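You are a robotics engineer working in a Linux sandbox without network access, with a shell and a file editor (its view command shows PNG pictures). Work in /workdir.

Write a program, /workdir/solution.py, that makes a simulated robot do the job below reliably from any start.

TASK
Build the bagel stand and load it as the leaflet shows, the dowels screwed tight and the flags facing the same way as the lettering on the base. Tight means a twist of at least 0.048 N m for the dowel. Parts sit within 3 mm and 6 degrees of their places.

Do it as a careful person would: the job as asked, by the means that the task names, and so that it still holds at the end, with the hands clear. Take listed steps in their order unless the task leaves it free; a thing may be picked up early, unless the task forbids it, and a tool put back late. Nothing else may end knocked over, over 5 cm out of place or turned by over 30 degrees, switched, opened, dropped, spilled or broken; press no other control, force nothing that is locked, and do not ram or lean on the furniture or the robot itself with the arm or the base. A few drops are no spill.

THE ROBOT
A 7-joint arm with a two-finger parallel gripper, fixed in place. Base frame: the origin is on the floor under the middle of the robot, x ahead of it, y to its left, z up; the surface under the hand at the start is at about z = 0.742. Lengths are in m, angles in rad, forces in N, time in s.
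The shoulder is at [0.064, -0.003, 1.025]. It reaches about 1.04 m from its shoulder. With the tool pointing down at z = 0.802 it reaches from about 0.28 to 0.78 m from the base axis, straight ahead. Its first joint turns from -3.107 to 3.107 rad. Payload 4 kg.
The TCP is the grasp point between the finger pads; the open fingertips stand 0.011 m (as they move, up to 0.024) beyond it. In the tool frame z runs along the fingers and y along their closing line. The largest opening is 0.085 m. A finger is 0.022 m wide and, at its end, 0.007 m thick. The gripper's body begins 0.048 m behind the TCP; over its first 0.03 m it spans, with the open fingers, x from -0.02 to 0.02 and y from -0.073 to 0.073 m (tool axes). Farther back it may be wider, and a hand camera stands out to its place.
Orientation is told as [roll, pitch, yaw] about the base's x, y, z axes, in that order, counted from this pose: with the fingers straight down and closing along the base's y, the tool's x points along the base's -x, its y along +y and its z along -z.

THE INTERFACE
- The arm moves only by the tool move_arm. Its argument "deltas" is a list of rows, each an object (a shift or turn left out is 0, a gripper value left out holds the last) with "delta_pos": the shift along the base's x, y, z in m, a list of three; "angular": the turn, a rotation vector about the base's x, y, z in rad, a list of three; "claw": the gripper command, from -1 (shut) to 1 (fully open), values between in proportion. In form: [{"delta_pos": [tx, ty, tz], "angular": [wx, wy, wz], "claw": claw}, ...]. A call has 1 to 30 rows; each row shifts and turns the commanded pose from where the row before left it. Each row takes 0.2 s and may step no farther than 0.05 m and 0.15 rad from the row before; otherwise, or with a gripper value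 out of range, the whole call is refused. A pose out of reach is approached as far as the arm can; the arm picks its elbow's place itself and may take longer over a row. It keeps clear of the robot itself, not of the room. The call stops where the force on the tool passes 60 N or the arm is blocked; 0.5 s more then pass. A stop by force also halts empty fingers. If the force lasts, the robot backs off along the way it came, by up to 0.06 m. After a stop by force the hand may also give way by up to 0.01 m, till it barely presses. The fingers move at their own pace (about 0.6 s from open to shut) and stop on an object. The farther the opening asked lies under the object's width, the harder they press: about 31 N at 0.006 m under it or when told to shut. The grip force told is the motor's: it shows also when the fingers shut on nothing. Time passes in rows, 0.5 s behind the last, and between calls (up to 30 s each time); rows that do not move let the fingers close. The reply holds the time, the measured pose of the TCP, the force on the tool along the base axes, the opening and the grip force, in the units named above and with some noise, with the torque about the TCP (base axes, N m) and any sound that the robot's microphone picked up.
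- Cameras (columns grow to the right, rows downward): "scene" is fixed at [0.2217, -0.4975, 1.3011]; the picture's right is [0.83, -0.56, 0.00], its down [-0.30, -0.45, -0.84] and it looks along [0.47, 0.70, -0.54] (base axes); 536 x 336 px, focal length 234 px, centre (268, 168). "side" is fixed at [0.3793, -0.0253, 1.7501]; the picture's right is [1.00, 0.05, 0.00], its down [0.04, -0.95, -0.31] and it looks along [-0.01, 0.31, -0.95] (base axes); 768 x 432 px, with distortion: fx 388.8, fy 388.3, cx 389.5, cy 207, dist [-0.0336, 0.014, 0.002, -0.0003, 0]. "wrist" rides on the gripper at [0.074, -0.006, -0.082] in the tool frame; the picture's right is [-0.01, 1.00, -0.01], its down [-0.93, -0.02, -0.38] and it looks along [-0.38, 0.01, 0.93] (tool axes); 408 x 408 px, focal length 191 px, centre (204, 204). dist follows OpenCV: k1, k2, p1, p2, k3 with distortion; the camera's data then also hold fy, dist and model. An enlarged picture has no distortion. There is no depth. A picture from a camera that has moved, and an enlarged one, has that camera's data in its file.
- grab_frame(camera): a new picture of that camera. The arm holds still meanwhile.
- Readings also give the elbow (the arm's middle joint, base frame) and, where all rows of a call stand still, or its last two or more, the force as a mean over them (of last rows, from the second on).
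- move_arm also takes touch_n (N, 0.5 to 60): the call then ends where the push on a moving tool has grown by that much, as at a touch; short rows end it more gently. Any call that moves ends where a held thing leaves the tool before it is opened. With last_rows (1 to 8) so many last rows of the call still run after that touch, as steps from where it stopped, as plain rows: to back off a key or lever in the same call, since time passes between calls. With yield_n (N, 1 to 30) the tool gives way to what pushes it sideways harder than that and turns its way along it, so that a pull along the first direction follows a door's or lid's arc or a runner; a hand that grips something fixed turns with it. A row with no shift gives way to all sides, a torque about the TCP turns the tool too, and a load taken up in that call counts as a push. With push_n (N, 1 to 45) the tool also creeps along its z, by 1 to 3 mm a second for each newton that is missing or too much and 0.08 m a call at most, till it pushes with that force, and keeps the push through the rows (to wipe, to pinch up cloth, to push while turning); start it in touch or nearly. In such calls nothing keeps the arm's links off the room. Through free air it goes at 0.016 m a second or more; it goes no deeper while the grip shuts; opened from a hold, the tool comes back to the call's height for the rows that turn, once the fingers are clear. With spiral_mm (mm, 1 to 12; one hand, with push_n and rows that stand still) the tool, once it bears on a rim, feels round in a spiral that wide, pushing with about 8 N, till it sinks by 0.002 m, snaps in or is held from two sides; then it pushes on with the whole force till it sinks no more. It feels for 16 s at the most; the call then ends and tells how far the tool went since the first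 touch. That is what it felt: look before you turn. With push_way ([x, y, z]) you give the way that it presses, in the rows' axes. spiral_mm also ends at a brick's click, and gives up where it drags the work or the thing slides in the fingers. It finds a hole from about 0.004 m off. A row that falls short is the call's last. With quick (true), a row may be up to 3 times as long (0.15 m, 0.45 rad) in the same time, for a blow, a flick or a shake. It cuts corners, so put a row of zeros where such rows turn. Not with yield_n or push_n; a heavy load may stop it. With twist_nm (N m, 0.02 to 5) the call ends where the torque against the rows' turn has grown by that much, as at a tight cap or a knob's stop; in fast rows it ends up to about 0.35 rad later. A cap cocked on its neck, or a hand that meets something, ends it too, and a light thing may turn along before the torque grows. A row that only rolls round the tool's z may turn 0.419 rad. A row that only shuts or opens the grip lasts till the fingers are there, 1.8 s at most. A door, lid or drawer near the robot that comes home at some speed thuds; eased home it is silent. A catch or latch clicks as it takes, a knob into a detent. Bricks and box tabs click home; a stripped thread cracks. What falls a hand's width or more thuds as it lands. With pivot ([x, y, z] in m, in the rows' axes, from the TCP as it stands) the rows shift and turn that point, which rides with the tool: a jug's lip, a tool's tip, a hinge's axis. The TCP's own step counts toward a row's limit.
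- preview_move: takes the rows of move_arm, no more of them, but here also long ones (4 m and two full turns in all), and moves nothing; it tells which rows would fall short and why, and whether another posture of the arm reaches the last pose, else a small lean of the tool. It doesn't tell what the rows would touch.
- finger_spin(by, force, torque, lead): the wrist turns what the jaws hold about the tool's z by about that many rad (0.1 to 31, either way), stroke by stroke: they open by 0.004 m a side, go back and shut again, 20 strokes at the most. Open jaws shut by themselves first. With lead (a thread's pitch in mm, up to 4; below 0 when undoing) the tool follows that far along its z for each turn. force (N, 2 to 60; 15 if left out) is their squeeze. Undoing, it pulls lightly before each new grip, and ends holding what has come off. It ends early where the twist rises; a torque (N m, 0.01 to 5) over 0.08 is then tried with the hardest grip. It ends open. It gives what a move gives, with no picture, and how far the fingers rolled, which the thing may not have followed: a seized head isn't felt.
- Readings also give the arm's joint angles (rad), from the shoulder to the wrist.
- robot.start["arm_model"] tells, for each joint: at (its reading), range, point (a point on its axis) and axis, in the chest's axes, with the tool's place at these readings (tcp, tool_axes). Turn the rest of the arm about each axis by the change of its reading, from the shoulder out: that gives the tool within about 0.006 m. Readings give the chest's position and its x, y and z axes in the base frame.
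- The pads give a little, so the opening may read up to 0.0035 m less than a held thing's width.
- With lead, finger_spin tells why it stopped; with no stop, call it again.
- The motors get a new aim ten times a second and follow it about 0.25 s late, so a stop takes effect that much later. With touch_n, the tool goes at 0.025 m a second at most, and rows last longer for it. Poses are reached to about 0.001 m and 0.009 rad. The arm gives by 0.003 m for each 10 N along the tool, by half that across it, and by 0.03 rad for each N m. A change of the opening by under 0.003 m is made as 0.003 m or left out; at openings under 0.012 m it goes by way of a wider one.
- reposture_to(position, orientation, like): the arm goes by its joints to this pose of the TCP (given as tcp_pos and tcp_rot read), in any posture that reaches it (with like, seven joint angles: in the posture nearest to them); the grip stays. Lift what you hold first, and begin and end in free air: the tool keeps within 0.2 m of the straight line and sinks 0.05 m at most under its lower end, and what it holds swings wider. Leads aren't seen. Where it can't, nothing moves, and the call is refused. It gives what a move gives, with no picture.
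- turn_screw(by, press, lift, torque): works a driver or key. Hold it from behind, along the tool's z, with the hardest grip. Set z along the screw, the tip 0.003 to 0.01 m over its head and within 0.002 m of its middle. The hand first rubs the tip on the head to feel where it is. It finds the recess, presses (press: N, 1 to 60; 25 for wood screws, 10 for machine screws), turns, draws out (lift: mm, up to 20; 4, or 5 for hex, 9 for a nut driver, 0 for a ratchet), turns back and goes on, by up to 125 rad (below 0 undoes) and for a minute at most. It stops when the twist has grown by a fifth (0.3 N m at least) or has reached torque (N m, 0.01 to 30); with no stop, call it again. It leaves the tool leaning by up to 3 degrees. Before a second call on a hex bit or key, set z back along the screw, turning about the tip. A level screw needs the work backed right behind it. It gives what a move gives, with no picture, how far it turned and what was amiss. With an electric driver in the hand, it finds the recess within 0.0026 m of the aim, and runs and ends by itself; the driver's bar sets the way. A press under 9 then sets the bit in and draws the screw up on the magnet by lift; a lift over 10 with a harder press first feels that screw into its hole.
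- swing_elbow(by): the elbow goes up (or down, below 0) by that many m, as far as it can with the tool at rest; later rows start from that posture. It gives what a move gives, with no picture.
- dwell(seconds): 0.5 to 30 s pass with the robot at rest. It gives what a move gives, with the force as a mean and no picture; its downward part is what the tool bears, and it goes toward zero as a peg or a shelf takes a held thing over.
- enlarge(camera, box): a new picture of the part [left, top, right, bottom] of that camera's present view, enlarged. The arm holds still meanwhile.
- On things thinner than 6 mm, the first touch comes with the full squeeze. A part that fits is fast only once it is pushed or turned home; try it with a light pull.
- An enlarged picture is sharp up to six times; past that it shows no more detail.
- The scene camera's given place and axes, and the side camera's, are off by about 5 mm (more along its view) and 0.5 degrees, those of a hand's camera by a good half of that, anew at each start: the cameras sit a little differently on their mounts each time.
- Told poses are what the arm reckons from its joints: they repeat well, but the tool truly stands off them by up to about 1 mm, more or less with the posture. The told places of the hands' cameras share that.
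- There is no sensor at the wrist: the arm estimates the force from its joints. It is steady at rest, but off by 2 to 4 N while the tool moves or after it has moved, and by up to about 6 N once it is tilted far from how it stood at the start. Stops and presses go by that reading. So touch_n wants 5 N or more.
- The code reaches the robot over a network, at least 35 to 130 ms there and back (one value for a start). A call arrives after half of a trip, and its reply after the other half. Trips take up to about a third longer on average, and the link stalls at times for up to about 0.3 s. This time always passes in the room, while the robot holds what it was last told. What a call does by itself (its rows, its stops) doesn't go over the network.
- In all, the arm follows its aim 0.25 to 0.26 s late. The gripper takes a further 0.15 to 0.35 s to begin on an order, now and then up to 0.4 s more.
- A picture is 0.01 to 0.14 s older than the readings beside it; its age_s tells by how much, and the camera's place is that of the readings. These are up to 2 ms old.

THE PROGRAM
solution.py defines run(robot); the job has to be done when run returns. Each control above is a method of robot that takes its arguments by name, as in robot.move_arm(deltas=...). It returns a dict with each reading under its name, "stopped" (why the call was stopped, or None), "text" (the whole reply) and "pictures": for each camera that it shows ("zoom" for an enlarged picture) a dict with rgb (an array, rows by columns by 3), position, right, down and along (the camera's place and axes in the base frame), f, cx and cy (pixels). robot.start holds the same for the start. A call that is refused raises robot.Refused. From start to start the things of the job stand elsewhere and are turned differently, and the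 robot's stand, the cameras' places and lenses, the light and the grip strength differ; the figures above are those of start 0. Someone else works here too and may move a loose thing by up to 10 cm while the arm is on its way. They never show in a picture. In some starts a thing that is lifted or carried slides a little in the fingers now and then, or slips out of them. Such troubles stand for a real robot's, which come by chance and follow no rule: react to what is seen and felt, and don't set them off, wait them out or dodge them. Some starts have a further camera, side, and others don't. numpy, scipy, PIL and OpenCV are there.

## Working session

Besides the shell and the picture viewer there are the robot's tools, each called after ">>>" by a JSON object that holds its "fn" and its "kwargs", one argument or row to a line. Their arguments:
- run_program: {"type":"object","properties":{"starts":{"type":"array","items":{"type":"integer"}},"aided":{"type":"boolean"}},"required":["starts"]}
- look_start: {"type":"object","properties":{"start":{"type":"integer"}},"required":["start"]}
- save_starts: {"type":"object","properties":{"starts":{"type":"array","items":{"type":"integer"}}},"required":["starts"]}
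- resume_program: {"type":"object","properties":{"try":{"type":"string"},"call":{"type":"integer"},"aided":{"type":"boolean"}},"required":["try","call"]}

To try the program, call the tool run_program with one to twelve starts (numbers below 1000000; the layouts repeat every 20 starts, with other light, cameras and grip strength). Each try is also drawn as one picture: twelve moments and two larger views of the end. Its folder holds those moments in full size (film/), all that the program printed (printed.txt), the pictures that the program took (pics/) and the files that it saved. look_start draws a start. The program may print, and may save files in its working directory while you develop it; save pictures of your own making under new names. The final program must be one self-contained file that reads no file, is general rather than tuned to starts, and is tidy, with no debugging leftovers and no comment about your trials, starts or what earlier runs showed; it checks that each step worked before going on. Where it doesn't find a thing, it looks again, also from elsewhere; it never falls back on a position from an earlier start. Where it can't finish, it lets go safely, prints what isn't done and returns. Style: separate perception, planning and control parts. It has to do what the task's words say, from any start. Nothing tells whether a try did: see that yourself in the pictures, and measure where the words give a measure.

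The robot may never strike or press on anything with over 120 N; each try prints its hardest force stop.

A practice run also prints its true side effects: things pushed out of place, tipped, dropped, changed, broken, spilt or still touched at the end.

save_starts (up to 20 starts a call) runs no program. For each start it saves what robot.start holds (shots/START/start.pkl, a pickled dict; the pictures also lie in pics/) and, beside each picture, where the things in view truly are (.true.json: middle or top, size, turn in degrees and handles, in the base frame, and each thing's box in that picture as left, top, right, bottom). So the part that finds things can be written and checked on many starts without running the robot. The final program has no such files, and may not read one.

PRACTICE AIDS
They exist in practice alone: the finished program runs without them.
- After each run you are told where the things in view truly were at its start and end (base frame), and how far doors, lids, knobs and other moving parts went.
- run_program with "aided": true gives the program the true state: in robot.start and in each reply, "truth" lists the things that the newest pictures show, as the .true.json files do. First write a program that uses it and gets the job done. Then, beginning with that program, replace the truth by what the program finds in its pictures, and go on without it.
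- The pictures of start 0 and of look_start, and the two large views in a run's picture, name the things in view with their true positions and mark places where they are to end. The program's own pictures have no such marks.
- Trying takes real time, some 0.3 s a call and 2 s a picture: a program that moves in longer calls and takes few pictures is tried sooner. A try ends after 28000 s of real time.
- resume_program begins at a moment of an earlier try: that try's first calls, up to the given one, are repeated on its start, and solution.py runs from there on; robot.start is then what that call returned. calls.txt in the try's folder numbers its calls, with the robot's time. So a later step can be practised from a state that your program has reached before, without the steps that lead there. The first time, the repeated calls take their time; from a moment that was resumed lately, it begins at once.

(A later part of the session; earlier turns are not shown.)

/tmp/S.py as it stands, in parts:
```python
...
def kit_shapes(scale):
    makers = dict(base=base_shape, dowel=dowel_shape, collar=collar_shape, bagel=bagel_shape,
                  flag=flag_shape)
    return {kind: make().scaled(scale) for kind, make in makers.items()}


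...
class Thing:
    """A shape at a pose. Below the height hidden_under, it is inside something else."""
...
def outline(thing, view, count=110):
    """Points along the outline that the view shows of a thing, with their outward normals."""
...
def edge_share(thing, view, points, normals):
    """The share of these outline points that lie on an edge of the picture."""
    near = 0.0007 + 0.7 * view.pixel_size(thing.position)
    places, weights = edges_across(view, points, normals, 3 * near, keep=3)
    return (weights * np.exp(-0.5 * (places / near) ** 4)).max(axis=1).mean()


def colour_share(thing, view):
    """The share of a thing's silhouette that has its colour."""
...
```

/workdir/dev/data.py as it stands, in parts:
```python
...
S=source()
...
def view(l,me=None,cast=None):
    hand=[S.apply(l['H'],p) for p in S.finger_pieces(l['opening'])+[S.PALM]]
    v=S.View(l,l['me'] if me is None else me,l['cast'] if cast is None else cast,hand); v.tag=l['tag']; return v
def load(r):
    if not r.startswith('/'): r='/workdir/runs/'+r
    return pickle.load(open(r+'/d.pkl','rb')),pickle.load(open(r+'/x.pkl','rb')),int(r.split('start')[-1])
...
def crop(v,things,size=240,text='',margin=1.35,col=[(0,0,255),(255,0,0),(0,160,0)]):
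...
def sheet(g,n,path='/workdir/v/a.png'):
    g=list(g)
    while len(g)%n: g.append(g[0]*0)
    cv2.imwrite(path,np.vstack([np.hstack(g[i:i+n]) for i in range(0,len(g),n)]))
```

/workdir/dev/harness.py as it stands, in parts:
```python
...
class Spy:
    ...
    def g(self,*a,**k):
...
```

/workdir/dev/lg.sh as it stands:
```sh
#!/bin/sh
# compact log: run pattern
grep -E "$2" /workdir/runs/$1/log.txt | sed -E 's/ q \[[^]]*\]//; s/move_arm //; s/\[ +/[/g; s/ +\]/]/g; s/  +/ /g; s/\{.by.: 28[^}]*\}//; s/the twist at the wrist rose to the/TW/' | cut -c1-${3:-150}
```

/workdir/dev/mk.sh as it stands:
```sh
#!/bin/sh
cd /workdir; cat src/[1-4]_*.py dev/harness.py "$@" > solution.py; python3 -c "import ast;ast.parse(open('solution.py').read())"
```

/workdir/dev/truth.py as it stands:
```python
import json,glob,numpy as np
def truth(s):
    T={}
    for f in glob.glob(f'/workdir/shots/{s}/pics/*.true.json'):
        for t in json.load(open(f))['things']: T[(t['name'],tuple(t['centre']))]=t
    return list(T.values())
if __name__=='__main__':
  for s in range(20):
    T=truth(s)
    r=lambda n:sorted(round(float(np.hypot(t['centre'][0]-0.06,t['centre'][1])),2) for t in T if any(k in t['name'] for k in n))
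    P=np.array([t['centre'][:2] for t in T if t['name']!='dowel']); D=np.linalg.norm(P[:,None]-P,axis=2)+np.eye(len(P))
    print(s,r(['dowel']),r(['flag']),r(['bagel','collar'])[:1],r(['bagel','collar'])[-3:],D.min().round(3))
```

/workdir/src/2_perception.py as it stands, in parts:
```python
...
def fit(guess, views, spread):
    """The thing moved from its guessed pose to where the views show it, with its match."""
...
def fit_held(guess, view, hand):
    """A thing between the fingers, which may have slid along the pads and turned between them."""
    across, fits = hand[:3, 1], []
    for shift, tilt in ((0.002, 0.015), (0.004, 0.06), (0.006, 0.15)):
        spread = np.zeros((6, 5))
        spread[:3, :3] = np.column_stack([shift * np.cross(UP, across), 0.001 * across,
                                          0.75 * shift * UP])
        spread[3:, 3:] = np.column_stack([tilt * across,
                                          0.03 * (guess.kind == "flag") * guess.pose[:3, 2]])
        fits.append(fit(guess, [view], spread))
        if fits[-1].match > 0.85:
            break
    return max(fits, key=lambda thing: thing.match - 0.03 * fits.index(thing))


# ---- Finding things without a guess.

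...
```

```bash
cd /workdir && dev/lg.sh 033_start19 'flag' 170 | tail -60
```

```text
[246] CHOSE green flag on the middle [0.5748 0.3064 0.7531] m 0.97 lean 0.30 w 0.004 op 0.030 skew 0.0
[250] fit grasp flag green m 0.97 d [0.1 -0.3 -0.1] rot [0. 0. -0.1] [0.5749 0.3061 0.7529]
[257] fit measure_load flag green m 0.43 d [0.4 -0.5 0.2] rot [0.4 0.2 -0.2] [0.4138 0.4072 0.9598]
[257] fit measure_load flag green m 0.43 d [0.5 -0.6 0.] rot [0.7 0.3 -0.2] [0.4138 0.4072 0.9596]
[257] fit measure_load flag green m 0.43 d [0.5 -0.6 0.1] rot [0.7 0.3 -0.2] [0.4138 0.4072 0.9596]
[259] fit measure_load flag green m 0.41 d [-0.2 0.2 -0.1] rot [0.2 0.1 -0.] [0.4004 0.439 0.9216]
[259] fit measure_load flag green m 0.41 d [-0.2 0.1 -0.2] rot [0.2 0.1 -0.1] [0.4004 0.4389 0.9215]
[259] fit measure_load flag green m 0.41 d [-0.2 0.1 -0.2] rot [0.2 0.1 -0.1] [0.4004 0.4389 0.9215]
[268] fit inspect flag green m 0.95 d [-1.2 -0.8 -0.1] rot [0.2 -0.6 0.6] [0.3999 0.4391 0.8971]
[270] CHOSE red flag on the right [0.6585 0.2666 0.7531] m 0.94 lean 0.30 w 0.004 op 0.030 skew 0.0
[274] fit grasp flag red m 0.98 d [0.1 -0.1 -0.2] rot [0. 0. 0.] [0.6586 0.2664 0.753]
[281] fit measure_load flag red m 0.56 d [0.5 -1. -0.1] rot [0.2 0.1 -0.4] [0.4473 0.3252 0.9597]
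[281] fit measure_load flag red m 0.56 d [0.5 -1.1 -0.2] rot [0.3 0.1 -0.4] [0.4473 0.3252 0.9596]
[281] fit measure_load flag red m 0.56 d [0.5 -1.1 -0.3] rot [0.3 0.1 -0.4] [0.4473 0.3252 0.9595]
[283] fit measure_load flag red m 0.60 d [-0.5 -0.2 -0.5] rot [0.2 0.1 0.2] [0.4323 0.3578 0.9214]
[283] fit measure_load flag red m 0.56 d [-0.5 -0.3 -0.6] rot [0.3 0.1 0.1] [0.4323 0.3578 0.9213]
[283] fit measure_load flag red m 0.60 d [-0.5 -0.3 -0.7] rot [0.3 0.1 0.2] [0.4323 0.3578 0.9212]
[292] fit inspect flag red m 0.98 d [-1. 0.2 -0.9] rot [0.6 -0.3 0.7] [0.433 0.3586 0.8963]
[294] CHOSE yellow flag on the left [0.5834 0.4142 0.7531] m 0.90 lean 0.30 w 0.004 op 0.030 skew 0.0
[298] fit grasp flag yellow m 0.98 d [-0.1 0.1 -0.1] rot [0. 0. -0.2] [0.5833 0.4143 0.7529]
[305] fit measure_load flag yellow m 0.63 d [0.5 -0.6 -0.5] rot [0.2 0.1 -0.3] [0.3812 0.4881 0.9596]
[305] fit measure_load flag yellow m 0.63 d [0.6 -0.7 -0.7] rot [0.5 0.2 -0.2] [0.3813 0.488 0.9594]
[305] fit measure_load flag yellow m 0.55 d [0.3 0.5 7.2] rot [1.6 0.7 -0.1] [0.381 0.4892 0.9673]
[307] fit measure_load flag yellow m 0.69 d [-0.3 0.2 -0.2] rot [0.3 0.1 0.] [0.3677 0.5217 0.9214]
[307] fit measure_load flag yellow m 0.69 d [-0.3 0.2 -0.3] rot [0.4 0.2 0.1] [0.3678 0.5217 0.9213]
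[307] fit measure_load flag yellow m 0.69 d [-0.3 0.1 -0.4] rot [0.4 0.2 0.1] [0.3678 0.5217 0.9212]
[316] fit inspect flag yellow m 0.96 d [-0.1 0.2 -0.6] rot [0.2 0. 0.5] [0.3682 0.5217 0.8966]
```

```bash
cd /workdir && cat dev/fits.py dev/data.py; python3 dev/fits.py 3 420 '033_start19:measure_load flag.* (257|281|305|259|283|307)'
```

```text
# usage: fits.py COLS SIZE RUN:regex ... : overlays of logged fits whose "tag kind colour call" matches
import sys,re; sys.path.insert(0,'/workdir/dev')
from data import *
g=[]
for a in sys.argv[3:]:
    r,pat=a.split(':'); L,x,s=load(r); sh=S.kit_shapes(x['scale'])
    for f in x['fits']:
        if re.search(pat,'%s %s %s %d'%(f['tag'],f['kind'],f['colour'],f['call'])):
            t=S.Thing(f['kind'],f['colour'],sh[f['kind']],f['pose'],f['match'],f['hid'])
            for i in f['views']: g.append(crop(view(L[i]),[t],int(sys.argv[2]),'%d %s %.2f'%(f['call'],f['tag'],f['match'])))
sheet(g,int(sys.argv[1])); print(len(g))
import glob,pickle,sys,numpy as np,types,os
sys.path.insert(0,'/workdir/dev')
from truth import truth
def source(files='/workdir/src/[1-4]_*.py'):
    m=types.ModuleType('S'); sys.modules['S']=m
    txt=''.join(open(f).read() for f in sorted(glob.glob(files)))
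    open('/tmp/S.py','w').write(txt)
    exec(compile(txt,'/tmp/S.py','exec'),m.__dict__); return m
S=source()
RUNS=sorted(glob.glob('/workdir/runs/01[789]_start*'),key=lambda r:int(r.split('start')[-1])%20)
def view(l,me=None,cast=None):
    hand=[S.apply(l['H'],p) for p in S.finger_pieces(l['opening'])+[S.PALM]]
    v=S.View(l,l['me'] if me is None else me,l['cast'] if cast is None else cast,hand); v.tag=l['tag']; return v
def load(r):
    if not r.startswith('/'): r='/workdir/runs/'+r
    return pickle.load(open(r+'/d.pkl','rb')),pickle.load(open(r+'/x.pkl','rb')),int(r.split('start')[-1])
NAMES={'collar':('collar','white'),'dowel':('dowel','beech'),'plain mini bagel':('bagel','golden'),'cocoa mini bagel':('bagel','brown'),'green tea mini bagel':('bagel','lime'),'plain flag':('flag','yellow'),'cocoa flag':('flag','red'),'green tea flag':('flag','green')}
import cv2
def crop(v,things,size=240,text='',margin=1.35,col=[(0,0,255),(255,0,0),(0,160,0)]):
    p=v.project(things[0].points); c=(p.min(0)+p.max(0))/2; h=np.ptp(p,axis=0).max()*margin/2
    if h>204: c,h=np.array([203.5,203.5]),204
    k=size/(2*h)
    M=np.array([[k,0,-(c[0]-h)*k],[0,k,-(c[1]-h)*k]])
    im=cv2.warpAffine(np.clip(v.picture['rgb']/v.cast,0,255).astype(np.uint8)[:,:,::-1].copy(),M,(size,size),flags=cv2.INTER_CUBIC)
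    for t,cl in zip(things,col*9):
        pts=S.outline(t,v)[0]
        for q in v.project(pts): cv2.circle(im,tuple(np.round((q-c+h)*k*4).astype(int).tolist()),3,cl,-1,cv2.LINE_AA,2)
    cv2.putText(im,text,(2,12),0,0.42,(255,0,0),1); return im
def sheet(g,n,path='/workdir/v/a.png'):
    g=list(g)
    while len(g)%n: g.append(g[0]*0)
    cv2.imwrite(path,np.vstack([np.hstack(g[i:i+n]) for i in range(0,len(g),n)]))
18
```

```bash
cd /workdir && python3 - <<'E'
import sys; sys.path.insert(0,'dev')
from data import *
L,x,s=load('033_start19'); sh=S.kit_shapes(x['scale']); g=[]; seen=set()
for f in x['fits']:
    if f['tag']=='measure_load' and f['kind']=='flag' and f['call'] not in seen:
        seen.add(f['call'])
        t=S.Thing(f['kind'],f['colour'],sh[f['kind']],f['pose'],f['match'],f['hid']); v=view(L[f['views'][0]])
        p,n,se=S.outline(t,v)
        print(f['call'],len(p),round(se,2),round(S.edge_share(t,v,p,n),2),round(S.colour_share(t,v),2))
        g.append(crop(v,[t],380,'%d %.2f'%(f['call'],f['match']),1.6))
sheet(g,3)
E
```

```text
257 18 0.21 1.0 0.44
259 18 0.2 0.96 0.44
281 17 0.19 0.98 0.62
283 17 0.19 0.99 0.66
305 18 0.2 0.97 0.67
307 19 0.22 0.98 0.69
```

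View /workdir/v/a.png

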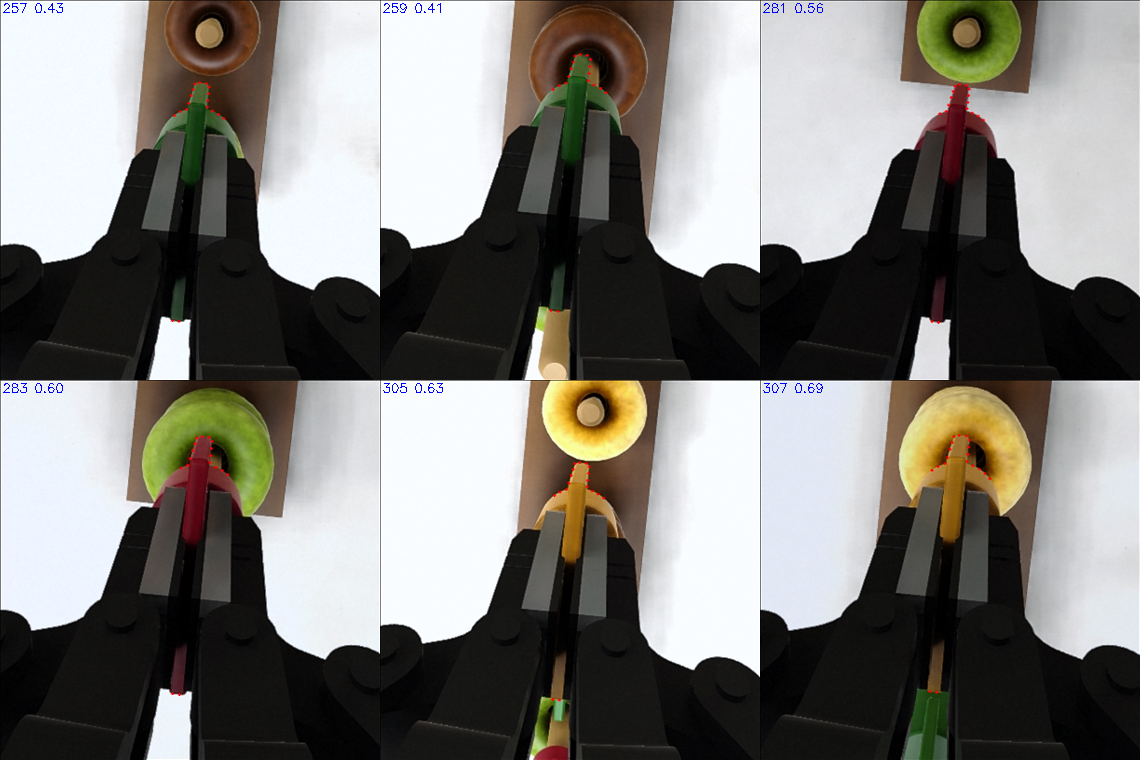

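```bash
cd /workdir && python3 - <<'E'
p='src/2_perception.py'; s=open(p).read()
old=s[s.index("        fits.append(fit(guess, [view], spread))"):s.index("# ---- Finding things without a guess.")]
new='''        seen = fit(guess, [view], spread)
        if guess.kind == "flag" and seen.match:  # the fingers hide and shade all but some edges
            seen = replace(seen, match=edge_share(seen, view, *outline(seen, view)[:2]) ** 2)
        fits.append(seen)
        if seen.match > 0.85:
            break
    return max(fits, key=lambda thing: thing.match - 0.03 * fits.index(thing))


'''
s=s.replace(old,new); open(p,'w').write(s)
E
grep -n "fits.append" -B6 -A5 src/2_perception.py; dev/mk.sh
```

```text
271-                                          0.75 * shift * UP])
272-        spread[3:, 3:] = np.column_stack([tilt * across,
273-                                          0.03 * (guess.kind == "flag") * guess.pose[:3, 2]])
274-        seen = fit(guess, [view], spread)
275-        if guess.kind == "flag" and seen.match:  # the fingers hide and shade all but some edges
276-            seen = replace(seen, match=edge_share(seen, view, *outline(seen, view)[:2]) ** 2)
277:        fits.append(seen)
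278-        if seen.match > 0.85:
279-            break
280-    return max(fits, key=lambda thing: thing.match - 0.03 * fits.index(thing))
281-
282-
```

>>> {"fn": "run_program", "kwargs": {
  "starts": [40,41]
}}

```text
start 40: the program ran to its end; ended at 876 s after 394 calls; force stops 0; side effects: none; picture: runs/034_start40/film.png
truly, at the start (base frame, m): collar middle [0.605, 0.145, 0.749], turned -135.0 degrees; plain mini bagel middle [0.533, 0.177, 0.753], turned -122.0 degrees; plain mini bagel middle [0.153, 0.496, 0.753], turned -55.0 degrees; plain mini bagel middle [0.197, 0.382, 0.753], turned -48.0 degrees; plain flag middle [0.762, 0.368, 0.767], turned 106.0 degrees; collar middle [0.249, 0.573, 0.749], turned 88.0 degrees; cocoa mini bagel middle [0.623, 0.296, 0.753], turned -145.0 degrees; cocoa mini bagel middle [0.538, 0.389, 0.753], turned -132.0 degrees; cocoa flag middle [0.689, 0.262, 0.767], turned 153.0 degrees; collar middle [0.309, 0.53, 0.749], turned 143.0 degrees; green tea mini bagel middle [0.558, -0.049, 0.753], turned -145.0 degrees; green tea mini bagel middle [0.442, 0.088, 0.753], turned -69.0 degrees; green tea mini bagel middle [0.424, 0.183, 0.753], turned 81.0 degrees; green tea flag middle [0.8, 0.405, 0.767], turned 131.0 degrees; dowel middle [0.373, 0.585, 0.818], turned -112.0 degrees; dowel middle [0.423, 0.565, 0.818], turned -112.0 degrees
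truly, at the end (base frame, m): collar middle [0.605, 0.145, 0.749], turned -135.0 degrees; plain mini bagel middle [0.533, 0.177, 0.753], turned -122.0 degrees; plain mini bagel middle [0.153, 0.496, 0.753], turned -55.0 degrees; plain mini bagel middle [0.197, 0.382, 0.753], turned -48.0 degrees; plain flag middle [0.762, 0.368, 0.767], turned 106.0 degrees; collar middle [0.249, 0.573, 0.749], turned 88.0 degrees; cocoa mini bagel middle [0.623, 0.296, 0.753], turned -145.0 degrees; cocoa mini bagel middle [0.538, 0.389, 0.753], turned -132.0 degrees; cocoa flag middle [0.689, 0.262, 0.767], turned 153.0 degrees; collar middle [0.309, 0.53, 0.749], turned 143.0 degrees; green tea mini bagel middle [0.558, -0.049, 0.753], turned -145.0 degrees; green tea mini bagel middle [0.442, 0.088, 0.753], turned -69.0 degrees; green tea mini bagel middle [0.424, 0.183, 0.753], turned 81.0 degrees; green tea flag middle [0.8, 0.405, 0.767], turned 131.0 degrees; dowel middle [0.367, 0.409, 0.83], turned -4.0 degrees; dowel middle [0.427, 0.346, 0.83], turned 23.0 degrees
Stopped because the part is no longer where it was. Not done: beech dowel on the right, white collar on the left, white collar on the middle, white collar on the right, golden bagel on the left, brown bagel on the middle, lime bagel on the right, golden bagel on the left, brown bagel on the middle, lime bagel on the right, golden bagel on the left, lime bagel on the right, yellow flag on the left, red flag on the middle, green flag on the right.
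done 2 cpu 119 [48] SETBACK grasp the part is no longer where it was; [74] SETBACK grasp the part is no longer where it was; [99] SETBACK grasp the part is no longer where it was; [125] SETBACK grasp the part is no longer where it was; [149] SETBACK grasp the part is no longer where it was; [254] SETBACK grasp the part is no longer where it was; [283] SETBACK grasp the part is no longer where it was; [312] SETBACK grasp the part is no longer where it was; [333] SETBACK choose no such part is found within the hand's reach; [363] SETBACK grasp the part is no longer where it was; [392] SETBACK grasp the part is no longer where it was; [392] SETBACK persist the part is no longer where it was

start 41: the program ran to its end; ended at 1743 s after 850 calls; force stops 0; side effects: none; picture: runs/034_start41/film.png
truly, at the start (base frame, m): collar middle [0.387, 0.649, 0.742], turned 3.0 degrees; plain mini bagel middle [0.463, 0.454, 0.745], turned 179.0 degrees; plain mini bagel middle [0.397, 0.776, 0.745], turned -62.0 degrees; plain mini bagel middle [0.464, 0.131, 0.745], turned 131.0 degrees; plain flag middle [0.561, 0.473, 0.758], turned -76.0 degrees; collar middle [0.249, 0.351, 0.742], turned 57.0 degrees; cocoa mini bagel middle [0.352, 0.289, 0.745], turned 142.0 degrees; cocoa mini bagel middle [0.158, 0.47, 0.745], turned -99.0 degrees; cocoa flag middle [0.557, 0.387, 0.758], turned -4.0 degrees; collar middle [0.368, 0.189, 0.742], turned 54.0 degrees; green tea mini bagel middle [0.572, 0.231, 0.745], turned -98.0 degrees; green tea mini bagel middle [0.485, 0.295, 0.745], turned -2.0 degrees; green tea mini bagel middle [0.169, 0.56, 0.745], turned 28.0 degrees; green tea flag middle [0.465, 0.591, 0.758], turned 81.0 degrees; dowel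 middle [0.215, 0.718, 0.809], turned -154.0 degrees; dowel middle [0.236, 0.676, 0.809], turned -154.0 degrees
truly, at the end (base frame, m): collar middle [0.354, 0.429, 0.77], turned -4.0 degrees; plain mini bagel middle [0.288, 0.481, 0.81], turned -161.0 degrees; plain mini bagel middle [0.289, 0.48, 0.831], turned -40.0 degrees; plain mini bagel middle [0.286, 0.481, 0.788], turned -148.0 degrees; plain flag middle [0.288, 0.481, 0.897], turned -39.0 degrees; collar middle [0.288, 0.481, 0.77], turned -54.0 degrees; cocoa mini bagel middle [0.354, 0.429, 0.788], turned -151.0 degrees; cocoa mini bagel middle [0.354, 0.429, 0.81], turned -153.0 degrees; cocoa flag middle [0.354, 0.428, 0.897], turned 142.0 degrees; collar middle [0.422, 0.377, 0.77], turned 17.0 degrees; green tea mini bagel middle [0.421, 0.377, 0.81], turned -15.0 degrees; green tea mini bagel middle [0.42, 0.377, 0.788], turned 35.0 degrees; green tea mini bagel middle [0.423, 0.376, 0.831], turned 4.0 degrees; green tea flag middle [0.378, 0.605, 0.744], turned 101.0 degrees; dowel middle [0.421, 0.377, 0.82], turned -10.0 degrees; dowel middle [0.355, 0.429, 0.82], turned -11.0 degrees
Stopped because no such part is found within the hand's reach. Not done: green flag on the right.
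done 16 cpu 109 here it was; [196] line_up stopped in row 9: the held thing left th  [('heard', 'thud')]; [196] SETBACK go the arm stopped on its way (stopped in row 9: the held thing left the tool; the commanded pose is now the measured one); [591] SETBACK finish the golden bagel on the left is off its place; [764] line_up the held thing left the tool; the comman  [('heard', 'thud')]; [764] SETBACK go the arm stopped on its way (the held thing left the tool; the commanded pose is now the measured one); [785] SETBACK choose no such part is found within the hand's reach; [802] SETBACK choose no such part is found within the hand's reach; [819] SETBACK choose no such part is found within the hand's reach; [834] SETBACK choose no such part is found within the hand's reach; [849] SETBACK choose no such part is found within the hand's reach; [849] SETBACK persist no such part is found within the hand's reach
```

```bash
cd /workdir && dev/lg.sh 034_start40 'CHOSE|fit grasp|SETBACK' 170 | head -40; python3 - <<'E'
import sys; sys.path.insert(0,'dev')
from data import *
L,x,s=load('034_start40'); sh=S.kit_shapes(x['scale']); g=[]
for f in x['fits']:
    if f['tag']=='grasp':
        t=S.Thing(f['kind'],f['colour'],sh[f['kind']],f['pose'],f['match'],f['hid']); v=view(L[f['views'][0]])
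        p,n,se=S.outline(t,v)
        print(f['call'],len(p),round(se,2),round(S.edge_share(t,v,p,n),2),round(S.colour_share(t,v),2), v.cast)
        g.append(crop(v,[t],280,'%d %.2f'%(f['call'],f['match']),1.3))
sheet(g[:12],4)
E
```

```text
[45] CHOSE beech dowel on the left [0.368 0.5832 0.8894] m 1.00 lean 0.25 w 0.012 op 0.032 skew 0.0
[48] fit grasp dowel beech m 0.79 d [-0. 0. 0.] rot [-0. -0.1 -0.] [0.3679 0.5832 0.8894]
[48] NOTE SETBACK grasp the part is no longer where it was
[69] CHOSE beech dowel on the left [0.3684 0.5841 0.8893] m 1.00 lean 0.25 w 0.012 op 0.032 skew 0.0
[74] fit grasp dowel beech m 0.79 d [-0.1 -0. 0.2] rot [-0. -0.1 0.] [0.3684 0.584 0.8894]
[74] NOTE SETBACK grasp the part is no longer where it was
[94] CHOSE beech dowel on the left [0.3685 0.5839 0.8893] m 1.00 lean 0.25 w 0.012 op 0.032 skew 0.0
[99] fit grasp dowel beech m 0.80 d [-0.1 -0.1 0.1] rot [0. -0.1 0.] [0.3684 0.5838 0.8894]
[99] NOTE SETBACK grasp the part is no longer where it was
[120] CHOSE beech dowel on the left [0.3684 0.5841 0.889] m 1.00 lean 0.25 w 0.012 op 0.032 skew 0.0
[125] fit grasp dowel beech m 0.81 d [-0. -0. 0.1] rot [0. -0. -0.] [0.3684 0.5841 0.8892]
[125] NOTE SETBACK grasp the part is no longer where it was
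[146] CHOSE beech dowel on the left [0.3682 0.5839 0.8893] m 1.00 lean 0.25 w 0.012 op 0.032 skew 0.0
[149] fit grasp dowel beech m 0.79 d [0.1 -0. 0.1] rot [-0. 0. 0.] [0.3683 0.5839 0.8893]
[149] NOTE SETBACK grasp the part is no longer where it was
[172] CHOSE beech dowel on the left [0.3683 0.5828 0.8886] m 1.00 lean 0.25 w 0.012 op 0.032 skew 0.0
[177] fit grasp dowel beech m 0.83 d [0.1 0.1 -0.2] rot [-0. 0.1 0.] [0.3684 0.5829 0.8883]
[210] CHOSE beech dowel on the middle [0.4206 0.559 0.8884] m 1.00 lean 0.25 w 0.012 op 0.032 skew 0.0
[215] fit grasp dowel beech m 1.00 d [0.3 -0.1 -0.6] rot [0. 0.2 -0.] [0.4209 0.5589 0.8878]
[248] CHOSE beech dowel on the right [0.4617 0.541 0.8885] m 1.00 lean 0.25 w 0.012 op 0.032 skew 0.0
[254] fit grasp dowel beech m 0.79 d [0.1 -0. -0.1] rot [0. 0. -0.] [0.4618 0.5409 0.8884]
[254] NOTE SETBACK grasp the part is no longer where it was
[277] CHOSE beech dowel on the right [0.4614 0.5408 0.8886] m 1.00 lean 0.25 w 0.012 op 0.032 skew 0.0
[283] fit grasp dowel beech m 0.76 d [0.1 0. -0.1] rot [-0. 0.1 0.] [0.4615 0.5408 0.8885]
[283] NOTE SETBACK grasp the part is no longer where it was
[306] CHOSE beech dowel on the right [0.4615 0.5408 0.8886] m 1.00 lean 0.25 w 0.012 op 0.032 skew 0.0
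[312] fit grasp dowel beech m 0.78 d [-0. 0. 0.] rot [-0. -0. 0.] [0.4615 0.5408 0.8886]
[312] NOTE SETBACK grasp the part is no longer where it was
[333] NOTE SETBACK choose no such part is found within the hand's reach
[357] CHOSE beech dowel on the right [0.4615 0.5408 0.8886] m 1.00 lean 0.25 w 0.012 op 0.032 skew 0.0
[363] fit grasp dowel beech m 0.78 d [0. 0. -0.1] rot [-0. 0. 0.] [0.4616 0.5408 0.8885]
[363] NOTE SETBACK grasp the part is no longer where it was
[386] CHOSE beech dowel on the right [0.4615 0.5409 0.8886] m 1.00 lean 0.25 w 0.012 op 0.032 skew 0.0
[392] fit grasp dowel beech m 0.79 d [0.1 -0. -0.1] rot [-0. 0. -0.] [0.4616 0.5409 0.8885]
[392] NOTE SETBACK grasp the part is no longer where it was
[392] NOTE SETBACK persist the part is no longer where it was
48 68 1.0 0.32 0.97 [1.0151846 1.0187738 0.9633137]
74 68 1.0 0.3 0.99 [1.0151846 1.0187738 0.9633137]
99 68 1.0 0.34 0.99 [1.0151846 1.0187738 0.9633137]
125 68 1.0 0.36 0.99 [1.0151846 1.0187738 0.9633137]
149 68 1.0 0.3 0.95 [1.0151846 1.0187738 0.9633137]
177 67 1.0 0.43 1.0 [1.0151846 1.0187738 0.9633137]
215 66 1.0 0.95 1.0 [1.0151846 1.0187738 0.9633137]
254 67 1.0 0.31 0.97 [1.0151846 1.0187738 0.9633137]
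283 67 1.0 0.25 0.95 [1.0151846 1.0187738 0.9633137]
312 68 1.0 0.28 0.96 [1.0151846 1.0187738 0.9633137]
363 67 1.0 0.29 0.96 [1.0151846 1.0187738 0.9633137]
392 67 1.0 0.32 0.97 [1.0151846 1.0187738 0.9633137]
```

View /workdir/v/a.png

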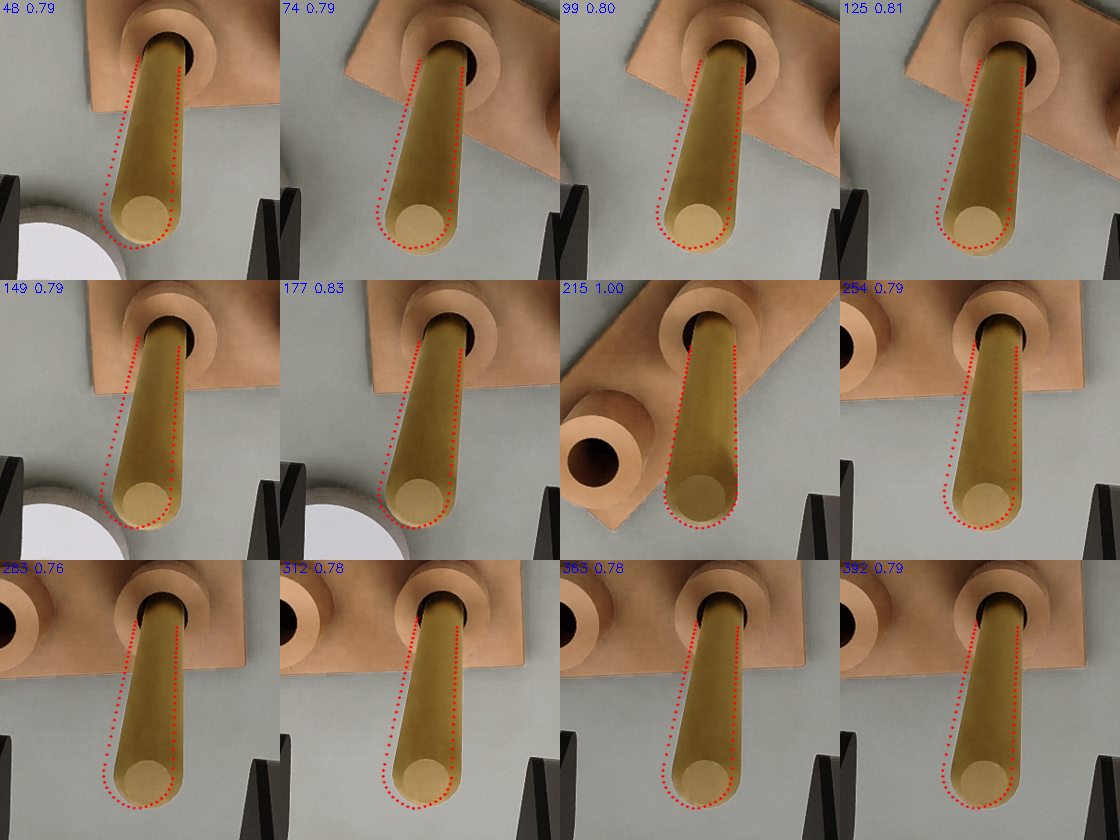

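```bash
cd /workdir && dev/lg.sh 034_start40 'entry|fit (measure_load|inspect|tighten)' 150 | grep -v pic | head -20; echo; dev/lg.sh 034_start41 'CHOSE|NOTE|fit inspect' 150 | sed -E 's/ w 0.*//' 
```

```text
[183] fit measure_load dowel beech m 0.85 d [1.3 0.8 -0.6] rot [-0.4 0.2 -0.] [0.3564 0.3904 0.9259]
[183] fit measure_load dowel beech m 0.85 d [1.3 0.8 -0.5] rot [-0.3 0.2 -0.] [0.3564 0.3904 0.926]
[183] fit measure_load dowel beech m 0.62 d [0.7 1.7 -0.3] rot [-4.8 2.9 -0.] [0.3558 0.3913 0.9263]
[183] entry [0.4 0.6 0.]
[185] fit measure_load dowel beech m 0.91 d [-0.6 -0.2 0.1] rot [0.1 -0.1 -0.] [0.3674 0.4084 0.9178]
[194] fit tighten dowel beech m 1.00 d [-0.3 0.6 0.] rot [-0. -0. -0.] [0.3673 0.4082 0.9037]
[204] fit inspect dowel beech m 1.00 d [-1.2 -0.4 1.] rot [-0.1 0. -0.] [0.3664 0.4072 0.9006]
[223] fit measure_load dowel beech m 1.00 d [-0. -0.9 -0.5] rot [0.4 -0.4 -0.] [0.4119 0.3296 0.9253]
[223] entry [-0.5 -0.3 0.]
[225] fit measure_load dowel beech m 0.99 d [-0. 0.1 -0.] rot [0. -0. 0.] [0.4264 0.3448 0.9185]
[233] fit tighten dowel beech m 1.00 d [-0.9 -0.6 -0.3] rot [-0. -0.1 -0.] [0.4261 0.3444 0.9034]
[243] fit inspect dowel beech m 1.00 d [0.3 0.6 0.4] rot [-0.2 -0. -0.] [0.4273 0.3457 0.9001]

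[44] CHOSE beech dowel on the left [0.2585 0.6302 0.8776] m 1.00 lean 0.25
[75] fit inspect dowel beech m 1.00 d [0.5 0.3 1.7] rot [-0. 0.4 -0.] [0.2884 0.482 0.8908]
[81] CHOSE beech dowel on the middle [0.2375 0.6728 0.877] m 1.00 lean 0.25
[116] fit inspect dowel beech m 1.00 d [0.3 0.8 -0.2] rot [-0.3 0.1 0.] [0.3547 0.4305 0.8888]
[122] CHOSE beech dowel on the right [0.2174 0.714 0.8783] m 1.00 lean 0.25
[127] NOTE SETBACK grasp the part is no longer where it was
[148] CHOSE beech dowel on the right [0.2173 0.7146 0.8783] m 1.00 lean 0.25
[182] fit inspect dowel beech m 1.00 d [1.1 -1.1 -0.2] rot [0.1 0.4 0.] [0.4219 0.3767 0.8889]
[186] CHOSE white collar on the left [0.2488 0.3512 0.7422] m 0.96 lean 0.65
[196] NOTE line_up stopped in row 9: the held thing left th [('heard', 'thud')]
[196] NOTE SETBACK go the arm stopped on its way (stopped in row 9: the held thing left the tool; the commanded pose is now the measured one)
[219] fit inspect collar white m 0.00 d [0.7 0.3 -0.3] rot [-0. 0. 0.] [0.2886 0.482 0.7697]
[221] CHOSE white collar on the left [0.2457 0.3487 0.7421] m 0.93 lean 0.65
[252] fit inspect collar white m 1.00 d [-0.8 -0.5 -0.4] rot [-0.3 0.4 0.] [0.2871 0.4812 0.7696]
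[254] CHOSE white collar on the middle [0.3868 0.6493 0.7421] m 0.94 lean 0.65
[279] fit inspect collar white m 0.99 d [-1. 0.2 -0.6] rot [-0. 0.7 0.] [0.3534 0.4299 0.7694]
[281] CHOSE white collar on the right [0.3676 0.1897 0.7421] m 0.93 lean 0.65
[309] fit inspect collar white m 1.00 d [1.2 -0.1 -0.4] rot [0.4 0.3 0.] [0.422 0.3776 0.7696]
[311] CHOSE brown bagel on the middle [0.3516 0.2893 0.7449] m 1.00 lean 0.65
[350] fit inspect bagel brown m 1.00 d [-1.1 0.1 -1.2] rot [0.8 0.2 0.] [0.3533 0.4298 0.7871]
[352] CHOSE golden bagel on the left [0.4628 0.1314 0.7451] m 1.00 lean 0.65
[389] fit inspect bagel golden m 1.00 d [-1.7 -0.2 -0.7] rot [0.1 -0.6 0.] [0.2863 0.4815 0.7876]
[391] CHOSE lime bagel on the right [0.4839 0.2954 0.745] m 1.00 lean 0.65
[429] fit inspect bagel lime m 1.00 d [-0.6 1.2 -0.4] rot [-0.3 1.2 -0.] [0.4202 0.3789 0.7878]
[432] CHOSE brown bagel on the middle [0.1573 0.4708 0.7449] m 1.00 lean 0.65
[472] fit inspect bagel brown m 1.00 d [-0.4 0.8 -0.6] rot [0.6 -0.2 0.] [0.354 0.4305 0.8093]
[474] CHOSE lime bagel on the right [0.5714 0.231 0.745] m 1.00 lean 0.65
[525] fit inspect bagel lime m 1.00 d [-0.5 0.5 -0.2] rot [0.3 0.9 0.] [0.4204 0.3782 0.8097]
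[527] CHOSE golden bagel on the left [0.4622 0.4549 0.7453] m 1.00 lean 0.00
[567] fit inspect bagel golden m 1.00 d [-0.6 -3.3 -0.2] rot [-0.5 1.3 0.] [0.2873 0.4785 0.8097]
[591] NOTE SETBACK finish the golden bagel on the left is off its place
[612] fit inspect bagel golden m 1.00 d [-0.6 -0.2 -0.5] rot [-0.6 1.4 0.] [0.2873 0.4816 0.8094]
[616] fit inspect bagel golden m 1.00 d [-1.1 -0.2 -0.6] rot [-0.6 1.5 0.] [0.2868 0.4815 0.8093]
[618] CHOSE lime bagel on the right [0.1688 0.5608 0.745] m 0.99 lean 0.65
[653] fit inspect bagel lime m 1.00 d [2.5 -0.6 0.1] rot [-0.1 0.1 -0.] [0.4234 0.3772 0.8315]
[655] CHOSE golden bagel on the left [0.3958 0.7765 0.7451] m 0.92 lean 0.65
[694] fit inspect bagel golden m 1.00 d [0.9 -0.9 -0.4] rot [-1. 0.6 0.] [0.2889 0.4809 0.831]
[696] CHOSE red flag on the middle [0.5563 0.3868 0.7545] m 0.97 lean 0.30
[724] fit inspect flag red m 0.97 d [-0. -0.6 -0.9] rot [0.3 0.2 0.1] [0.3544 0.4291 0.8919]
[726] CHOSE yellow flag on the left [0.5607 0.4728 0.7545] m 0.95 lean 0.00
[752] fit inspect flag yellow m 0.96 d [-0.5 -0.3 -1.] rot [0.3 0.2 -1.2] [0.2874 0.4814 0.8918]
[754] CHOSE green flag on the right [0.4651 0.5919 0.7544] m 0.96 lean 0.30
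[764] NOTE line_up the held thing left the tool; the comman [('heard', 'thud')]
[764] NOTE SETBACK go the arm stopped on its way (the held thing left the tool; the commanded pose is now the measured one)
[785] fit inspect flag green m 0.00 d [-1. 0.4 -1.1] rot [-0.1 -0.2 -2.2] [0.4199 0.3781 0.8918]
[785] NOTE SETBACK choose no such part is found within the hand's reach
[802] NOTE SETBACK choose no such part is found within the hand's reach
[819] NOTE SETBACK choose no such part is found within the hand's reach
[834] NOTE SETBACK choose no such part is found within the hand's reach
[849] NOTE SETBACK choose no such part is found within the hand's reach
[849] NOTE SETBACK persist no such part is found within the hand's reach
```

View /workdir/runs/034_start41/film.png

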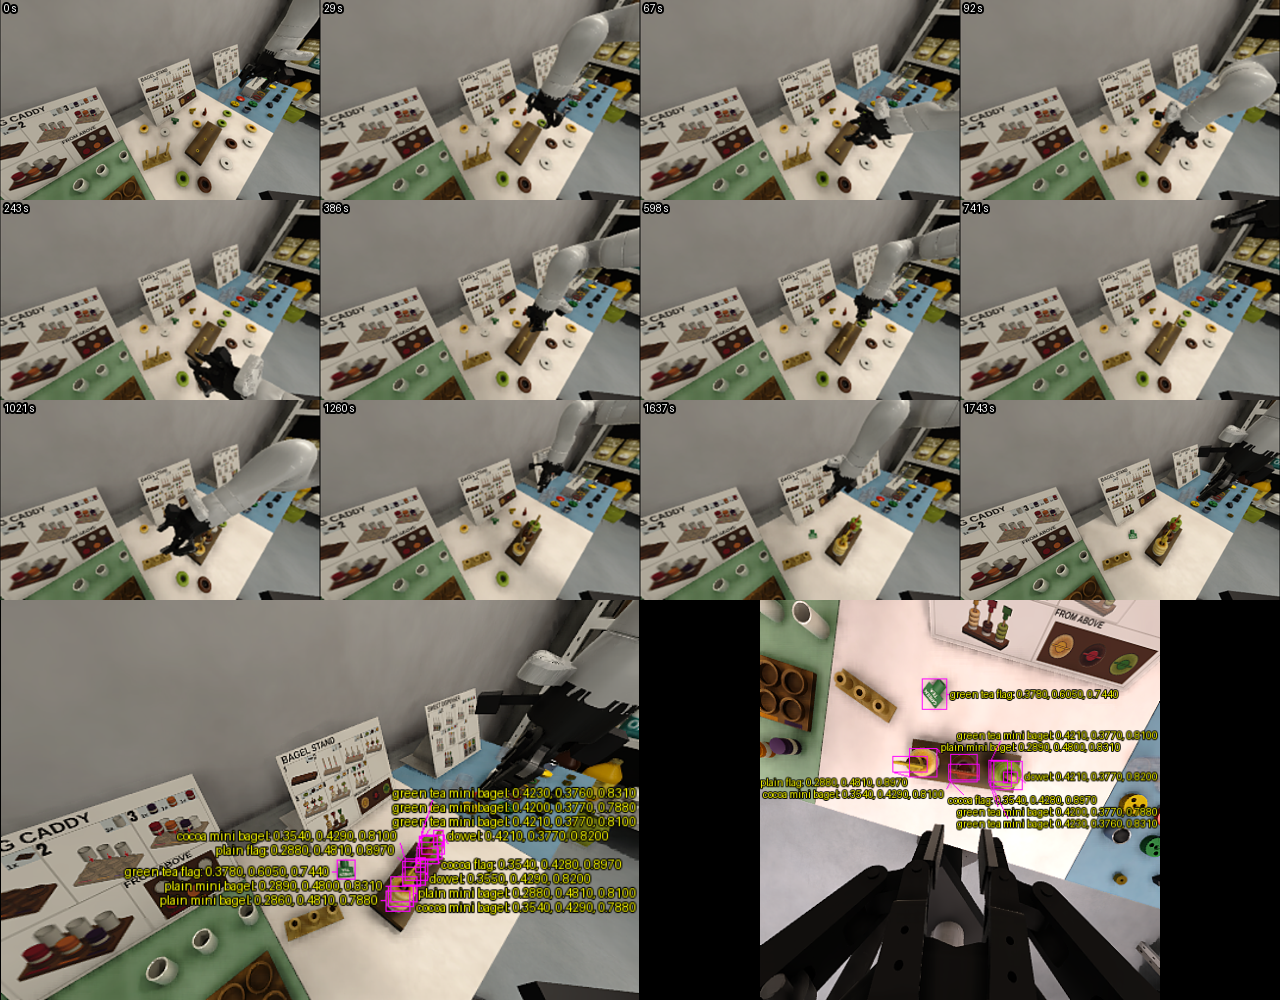

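```bash
cd /workdir && grep -E '^\[(19[2-8]|76[0-6])\]' runs/034_start41/log.txt | sed -E "s/\{'position[^}]*\}//" | cut -c1-230; echo; grep -E '^\[(55[5-9]|56[0-7])\]' runs/034_start41/log.txt | sed -E "s/\{'position[^}]*\}//" | cut -c1-200
```

```text
[192] move_arm grasp 2  t650 [0.2502 0.3474 0.8003] F [ 2.5  1.  -0.3] op 0.0648 0.1N q [ 0.5  0.7 -0.1  2.2  1.9 -0.6 -0.4]    
[193] move_arm grasp 12 {'touch_n': 7} t653 [0.2507 0.348  0.7601] F [1.  1.6 0.8] op 0.0648 0.0N q [ 0.5  0.8 -0.1  2.2  1.7 -0.6 -0.2]    
[194] move_arm grasp 2  t654 [0.2508 0.3482 0.7603] F [1.3 1.2 3.2] op 0.0504 36.6N q [ 0.5  0.8 -0.1  2.2  1.7 -0.6 -0.2]    
[195] move_arm take 7  t656 [0.2514 0.3477 0.8097] F [ 1.6  1.9 -1.3] op 0.0504 37.1N q [ 0.5  0.7 -0.1  2.2  1.9 -0.6 -0.5]    
[196] move_arm line_up 12  t661 [0.2506 0.3474 1.0452] F [ 1.3  1.1 -0.1] op 0.0456 0.6N q [ 0.6  0.1  0.   1.9  2.4 -1.2 -1.3] stopped in row 9: the held thing left the tool; the commanded pose is now the measured one  [('heard',
[196] NOTE line_up stopped in row 9: the held thing left th  [('heard', 'thud')]
[196] NOTE SETBACK go the arm stopped on its way (stopped in row 9: the held thing left the tool; the commanded pose is now the measured one)
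[197] move_arm let_go 2  t662 [0.2508 0.3473 1.0454] F [ 2.1  1.3 -0.8] op 0.0584 0.0N q [ 0.6  0.1  0.   1.9  2.4 -1.2 -1.3]    
[198] reposture_to survey 0  t667 [0.5286 0.4479 1.2071] F [-0.5  0.1 -0.8] op 0.0584 0.1N q [ 0.6  0.2 -0.   1.8  1.6 -0.3 -1.1]    
[760] move_arm grasp 12 {'touch_n': 7} t1628 [0.4629 0.5887 0.7821] F [0.5 0.7 3.4] op 0.0300 0.1N q [ 0.9  1.  -0.   1.1 -0.2  0.8  0.6]    
[761] move_arm grasp 2  t1630 [0.4629 0.5887 0.7823] F [0.5 0.5 3.5] op 0.0036 89.2N q [ 0.9  1.  -0.   1.1 -0.2  0.8  0.6]    
[762] move_arm take 7  t1632 [0.463 0.589 0.832] F [ 2.   0.8 -1.2] op 0.0036 89.2N q [ 0.9  1.  -0.   1.  -0.2  0.9  0.6]    
[763] move_arm line_up 7  t1634 [0.4625 0.5886 0.9951] F [ 1.6  2.4 -0.7] op 0.0036 89.3N q [ 0.9  0.9 -0.   0.8 -0.1  1.3  0.5]    
[764] reposture_to line_up 0  t1637 [0.4374 0.54   0.9886] F [0.7 0.3 0.8] op 0.0000 75.6N q [ 1.   0.7  0.   1.1  0.   1.1 -0.2] the held thing left the tool; the commanded pose is now the measured one  [('heard', 'thud')] 
[764] NOTE line_up the held thing left the tool; the comman  [('heard', 'thud')]
[764] NOTE SETBACK go the arm stopped on its way (the held thing left the tool; the commanded pose is now the measured one)
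[765] move_arm let_go 2  t1638 [0.4388 0.5399 0.9888] F [0.4 0.9 0.9] op 0.0260 0.1N q [ 1.   0.7  0.   1.1  0.   1.1 -0.2]    
[766] reposture_to survey 0  t1641 [0.504  0.194  1.0963] F [0.5 1.5 1. ] op 0.0260 0.0N q [ 0.4  0.3  0.   1.4 -0.   1.3  0. ]    

[555] pic 127 line_up
[555] fit measure_load bagel golden m 1.00 d [-1.2  0.9  0.5] rot [ 0.6 -0.1 -0. ] [0.2805 0.4366 0.9152]
[555] fit sight_entry dowel beech m 1.00 d [-0.7  0.3  0. ] rot [0. 0. 0.] [0.2872 0.482  0.8891]
[555] entry [-0.7  0.3  0. ]
[556] move_arm poise 4  t1302 [0.2883 0.4819 0.9166] F [ 0.8 -1.1  1. ] op 0.0548 0.3N q [ 1.1  0.6 -0.   1.4  0.   1.1  0.3]    
[557] pic 128 measure_load
[557] fit measure_load bagel golden m 1.00 d [ 0.2 -0.   0.2] rot [ 0.3 -0.  -0. ] [0.2873 0.4827 0.9064]
[558] move_arm poise 2  t1303 [0.2886 0.4806 0.9181] F [2.3 0.7 0.6] op 0.0548 0.7N q [ 1.1  0.6 -0.   1.4  0.   1.2  0.3]    
[559] move_arm poise 2  t1304 [0.2883 0.482  0.9167] F [ 2.1 -0.1  1. ] op 0.0548 0.8N q [ 1.1  0.7 -0.   1.4  0.   1.2  0.3]    
[560] move_arm thread_on 18 {'touch_n': 6} t1308 [0.2881 0.4813 0.8926] F [1.1 1.2 1.4] op 0.0548 0.4N q [ 1.1  0.7 -0.   1.4  0.   1.1  0.3]    
[561] move_arm thread_on 8 {'touch_n': 9} t1310 [0.288  0.4816 0.8586] F [0.8 0.1 0.9] op 0.0548 0.5N q [ 1.1  0.7 -0.   1.4  0.   1.   0.3]    
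[562] move_arm let_go 2  t1311 [0.288  0.4816 0.8587] F [0.6 0.1 0.9] op 0.0636 0.1N q [ 1.1  0.7 -0.   1.4  0.   1.   0.3]    
[563] move_arm thread_on 5  t1313 [0.288  0.4816 0.9301] F [ 1.7  1.3 -0.2] op 0.0636 0.1N q [ 1.1  0.6 -0.   1.3  0.   1.2  0.3]    
[564] reposture_to inspect 0  t1315 [0.4094 0.4168 0.971 ] F [0.5 1.2 0.2] op 0.0636 0.0N q [ 0.9  0.6  0.   1.3 -0.   1.2  0. ]    
[565] pic 129 inspect
[566] reposture_to inspect 0  t1318 [0.2637 0.3299 0.9845] F [ 2.   0.9 -0.7] op 0.0636 0.0N q [ 1.   0.  -0.   2.1  0.   0.7 -0. ]    
[567] pic 130 inspect
[567] fit inspect bagel golden m 1.00 d [-0.6 -3.3 -0.2] rot [-0.5  1.3  0. ] [0.2873 0.4785 0.8097]
```

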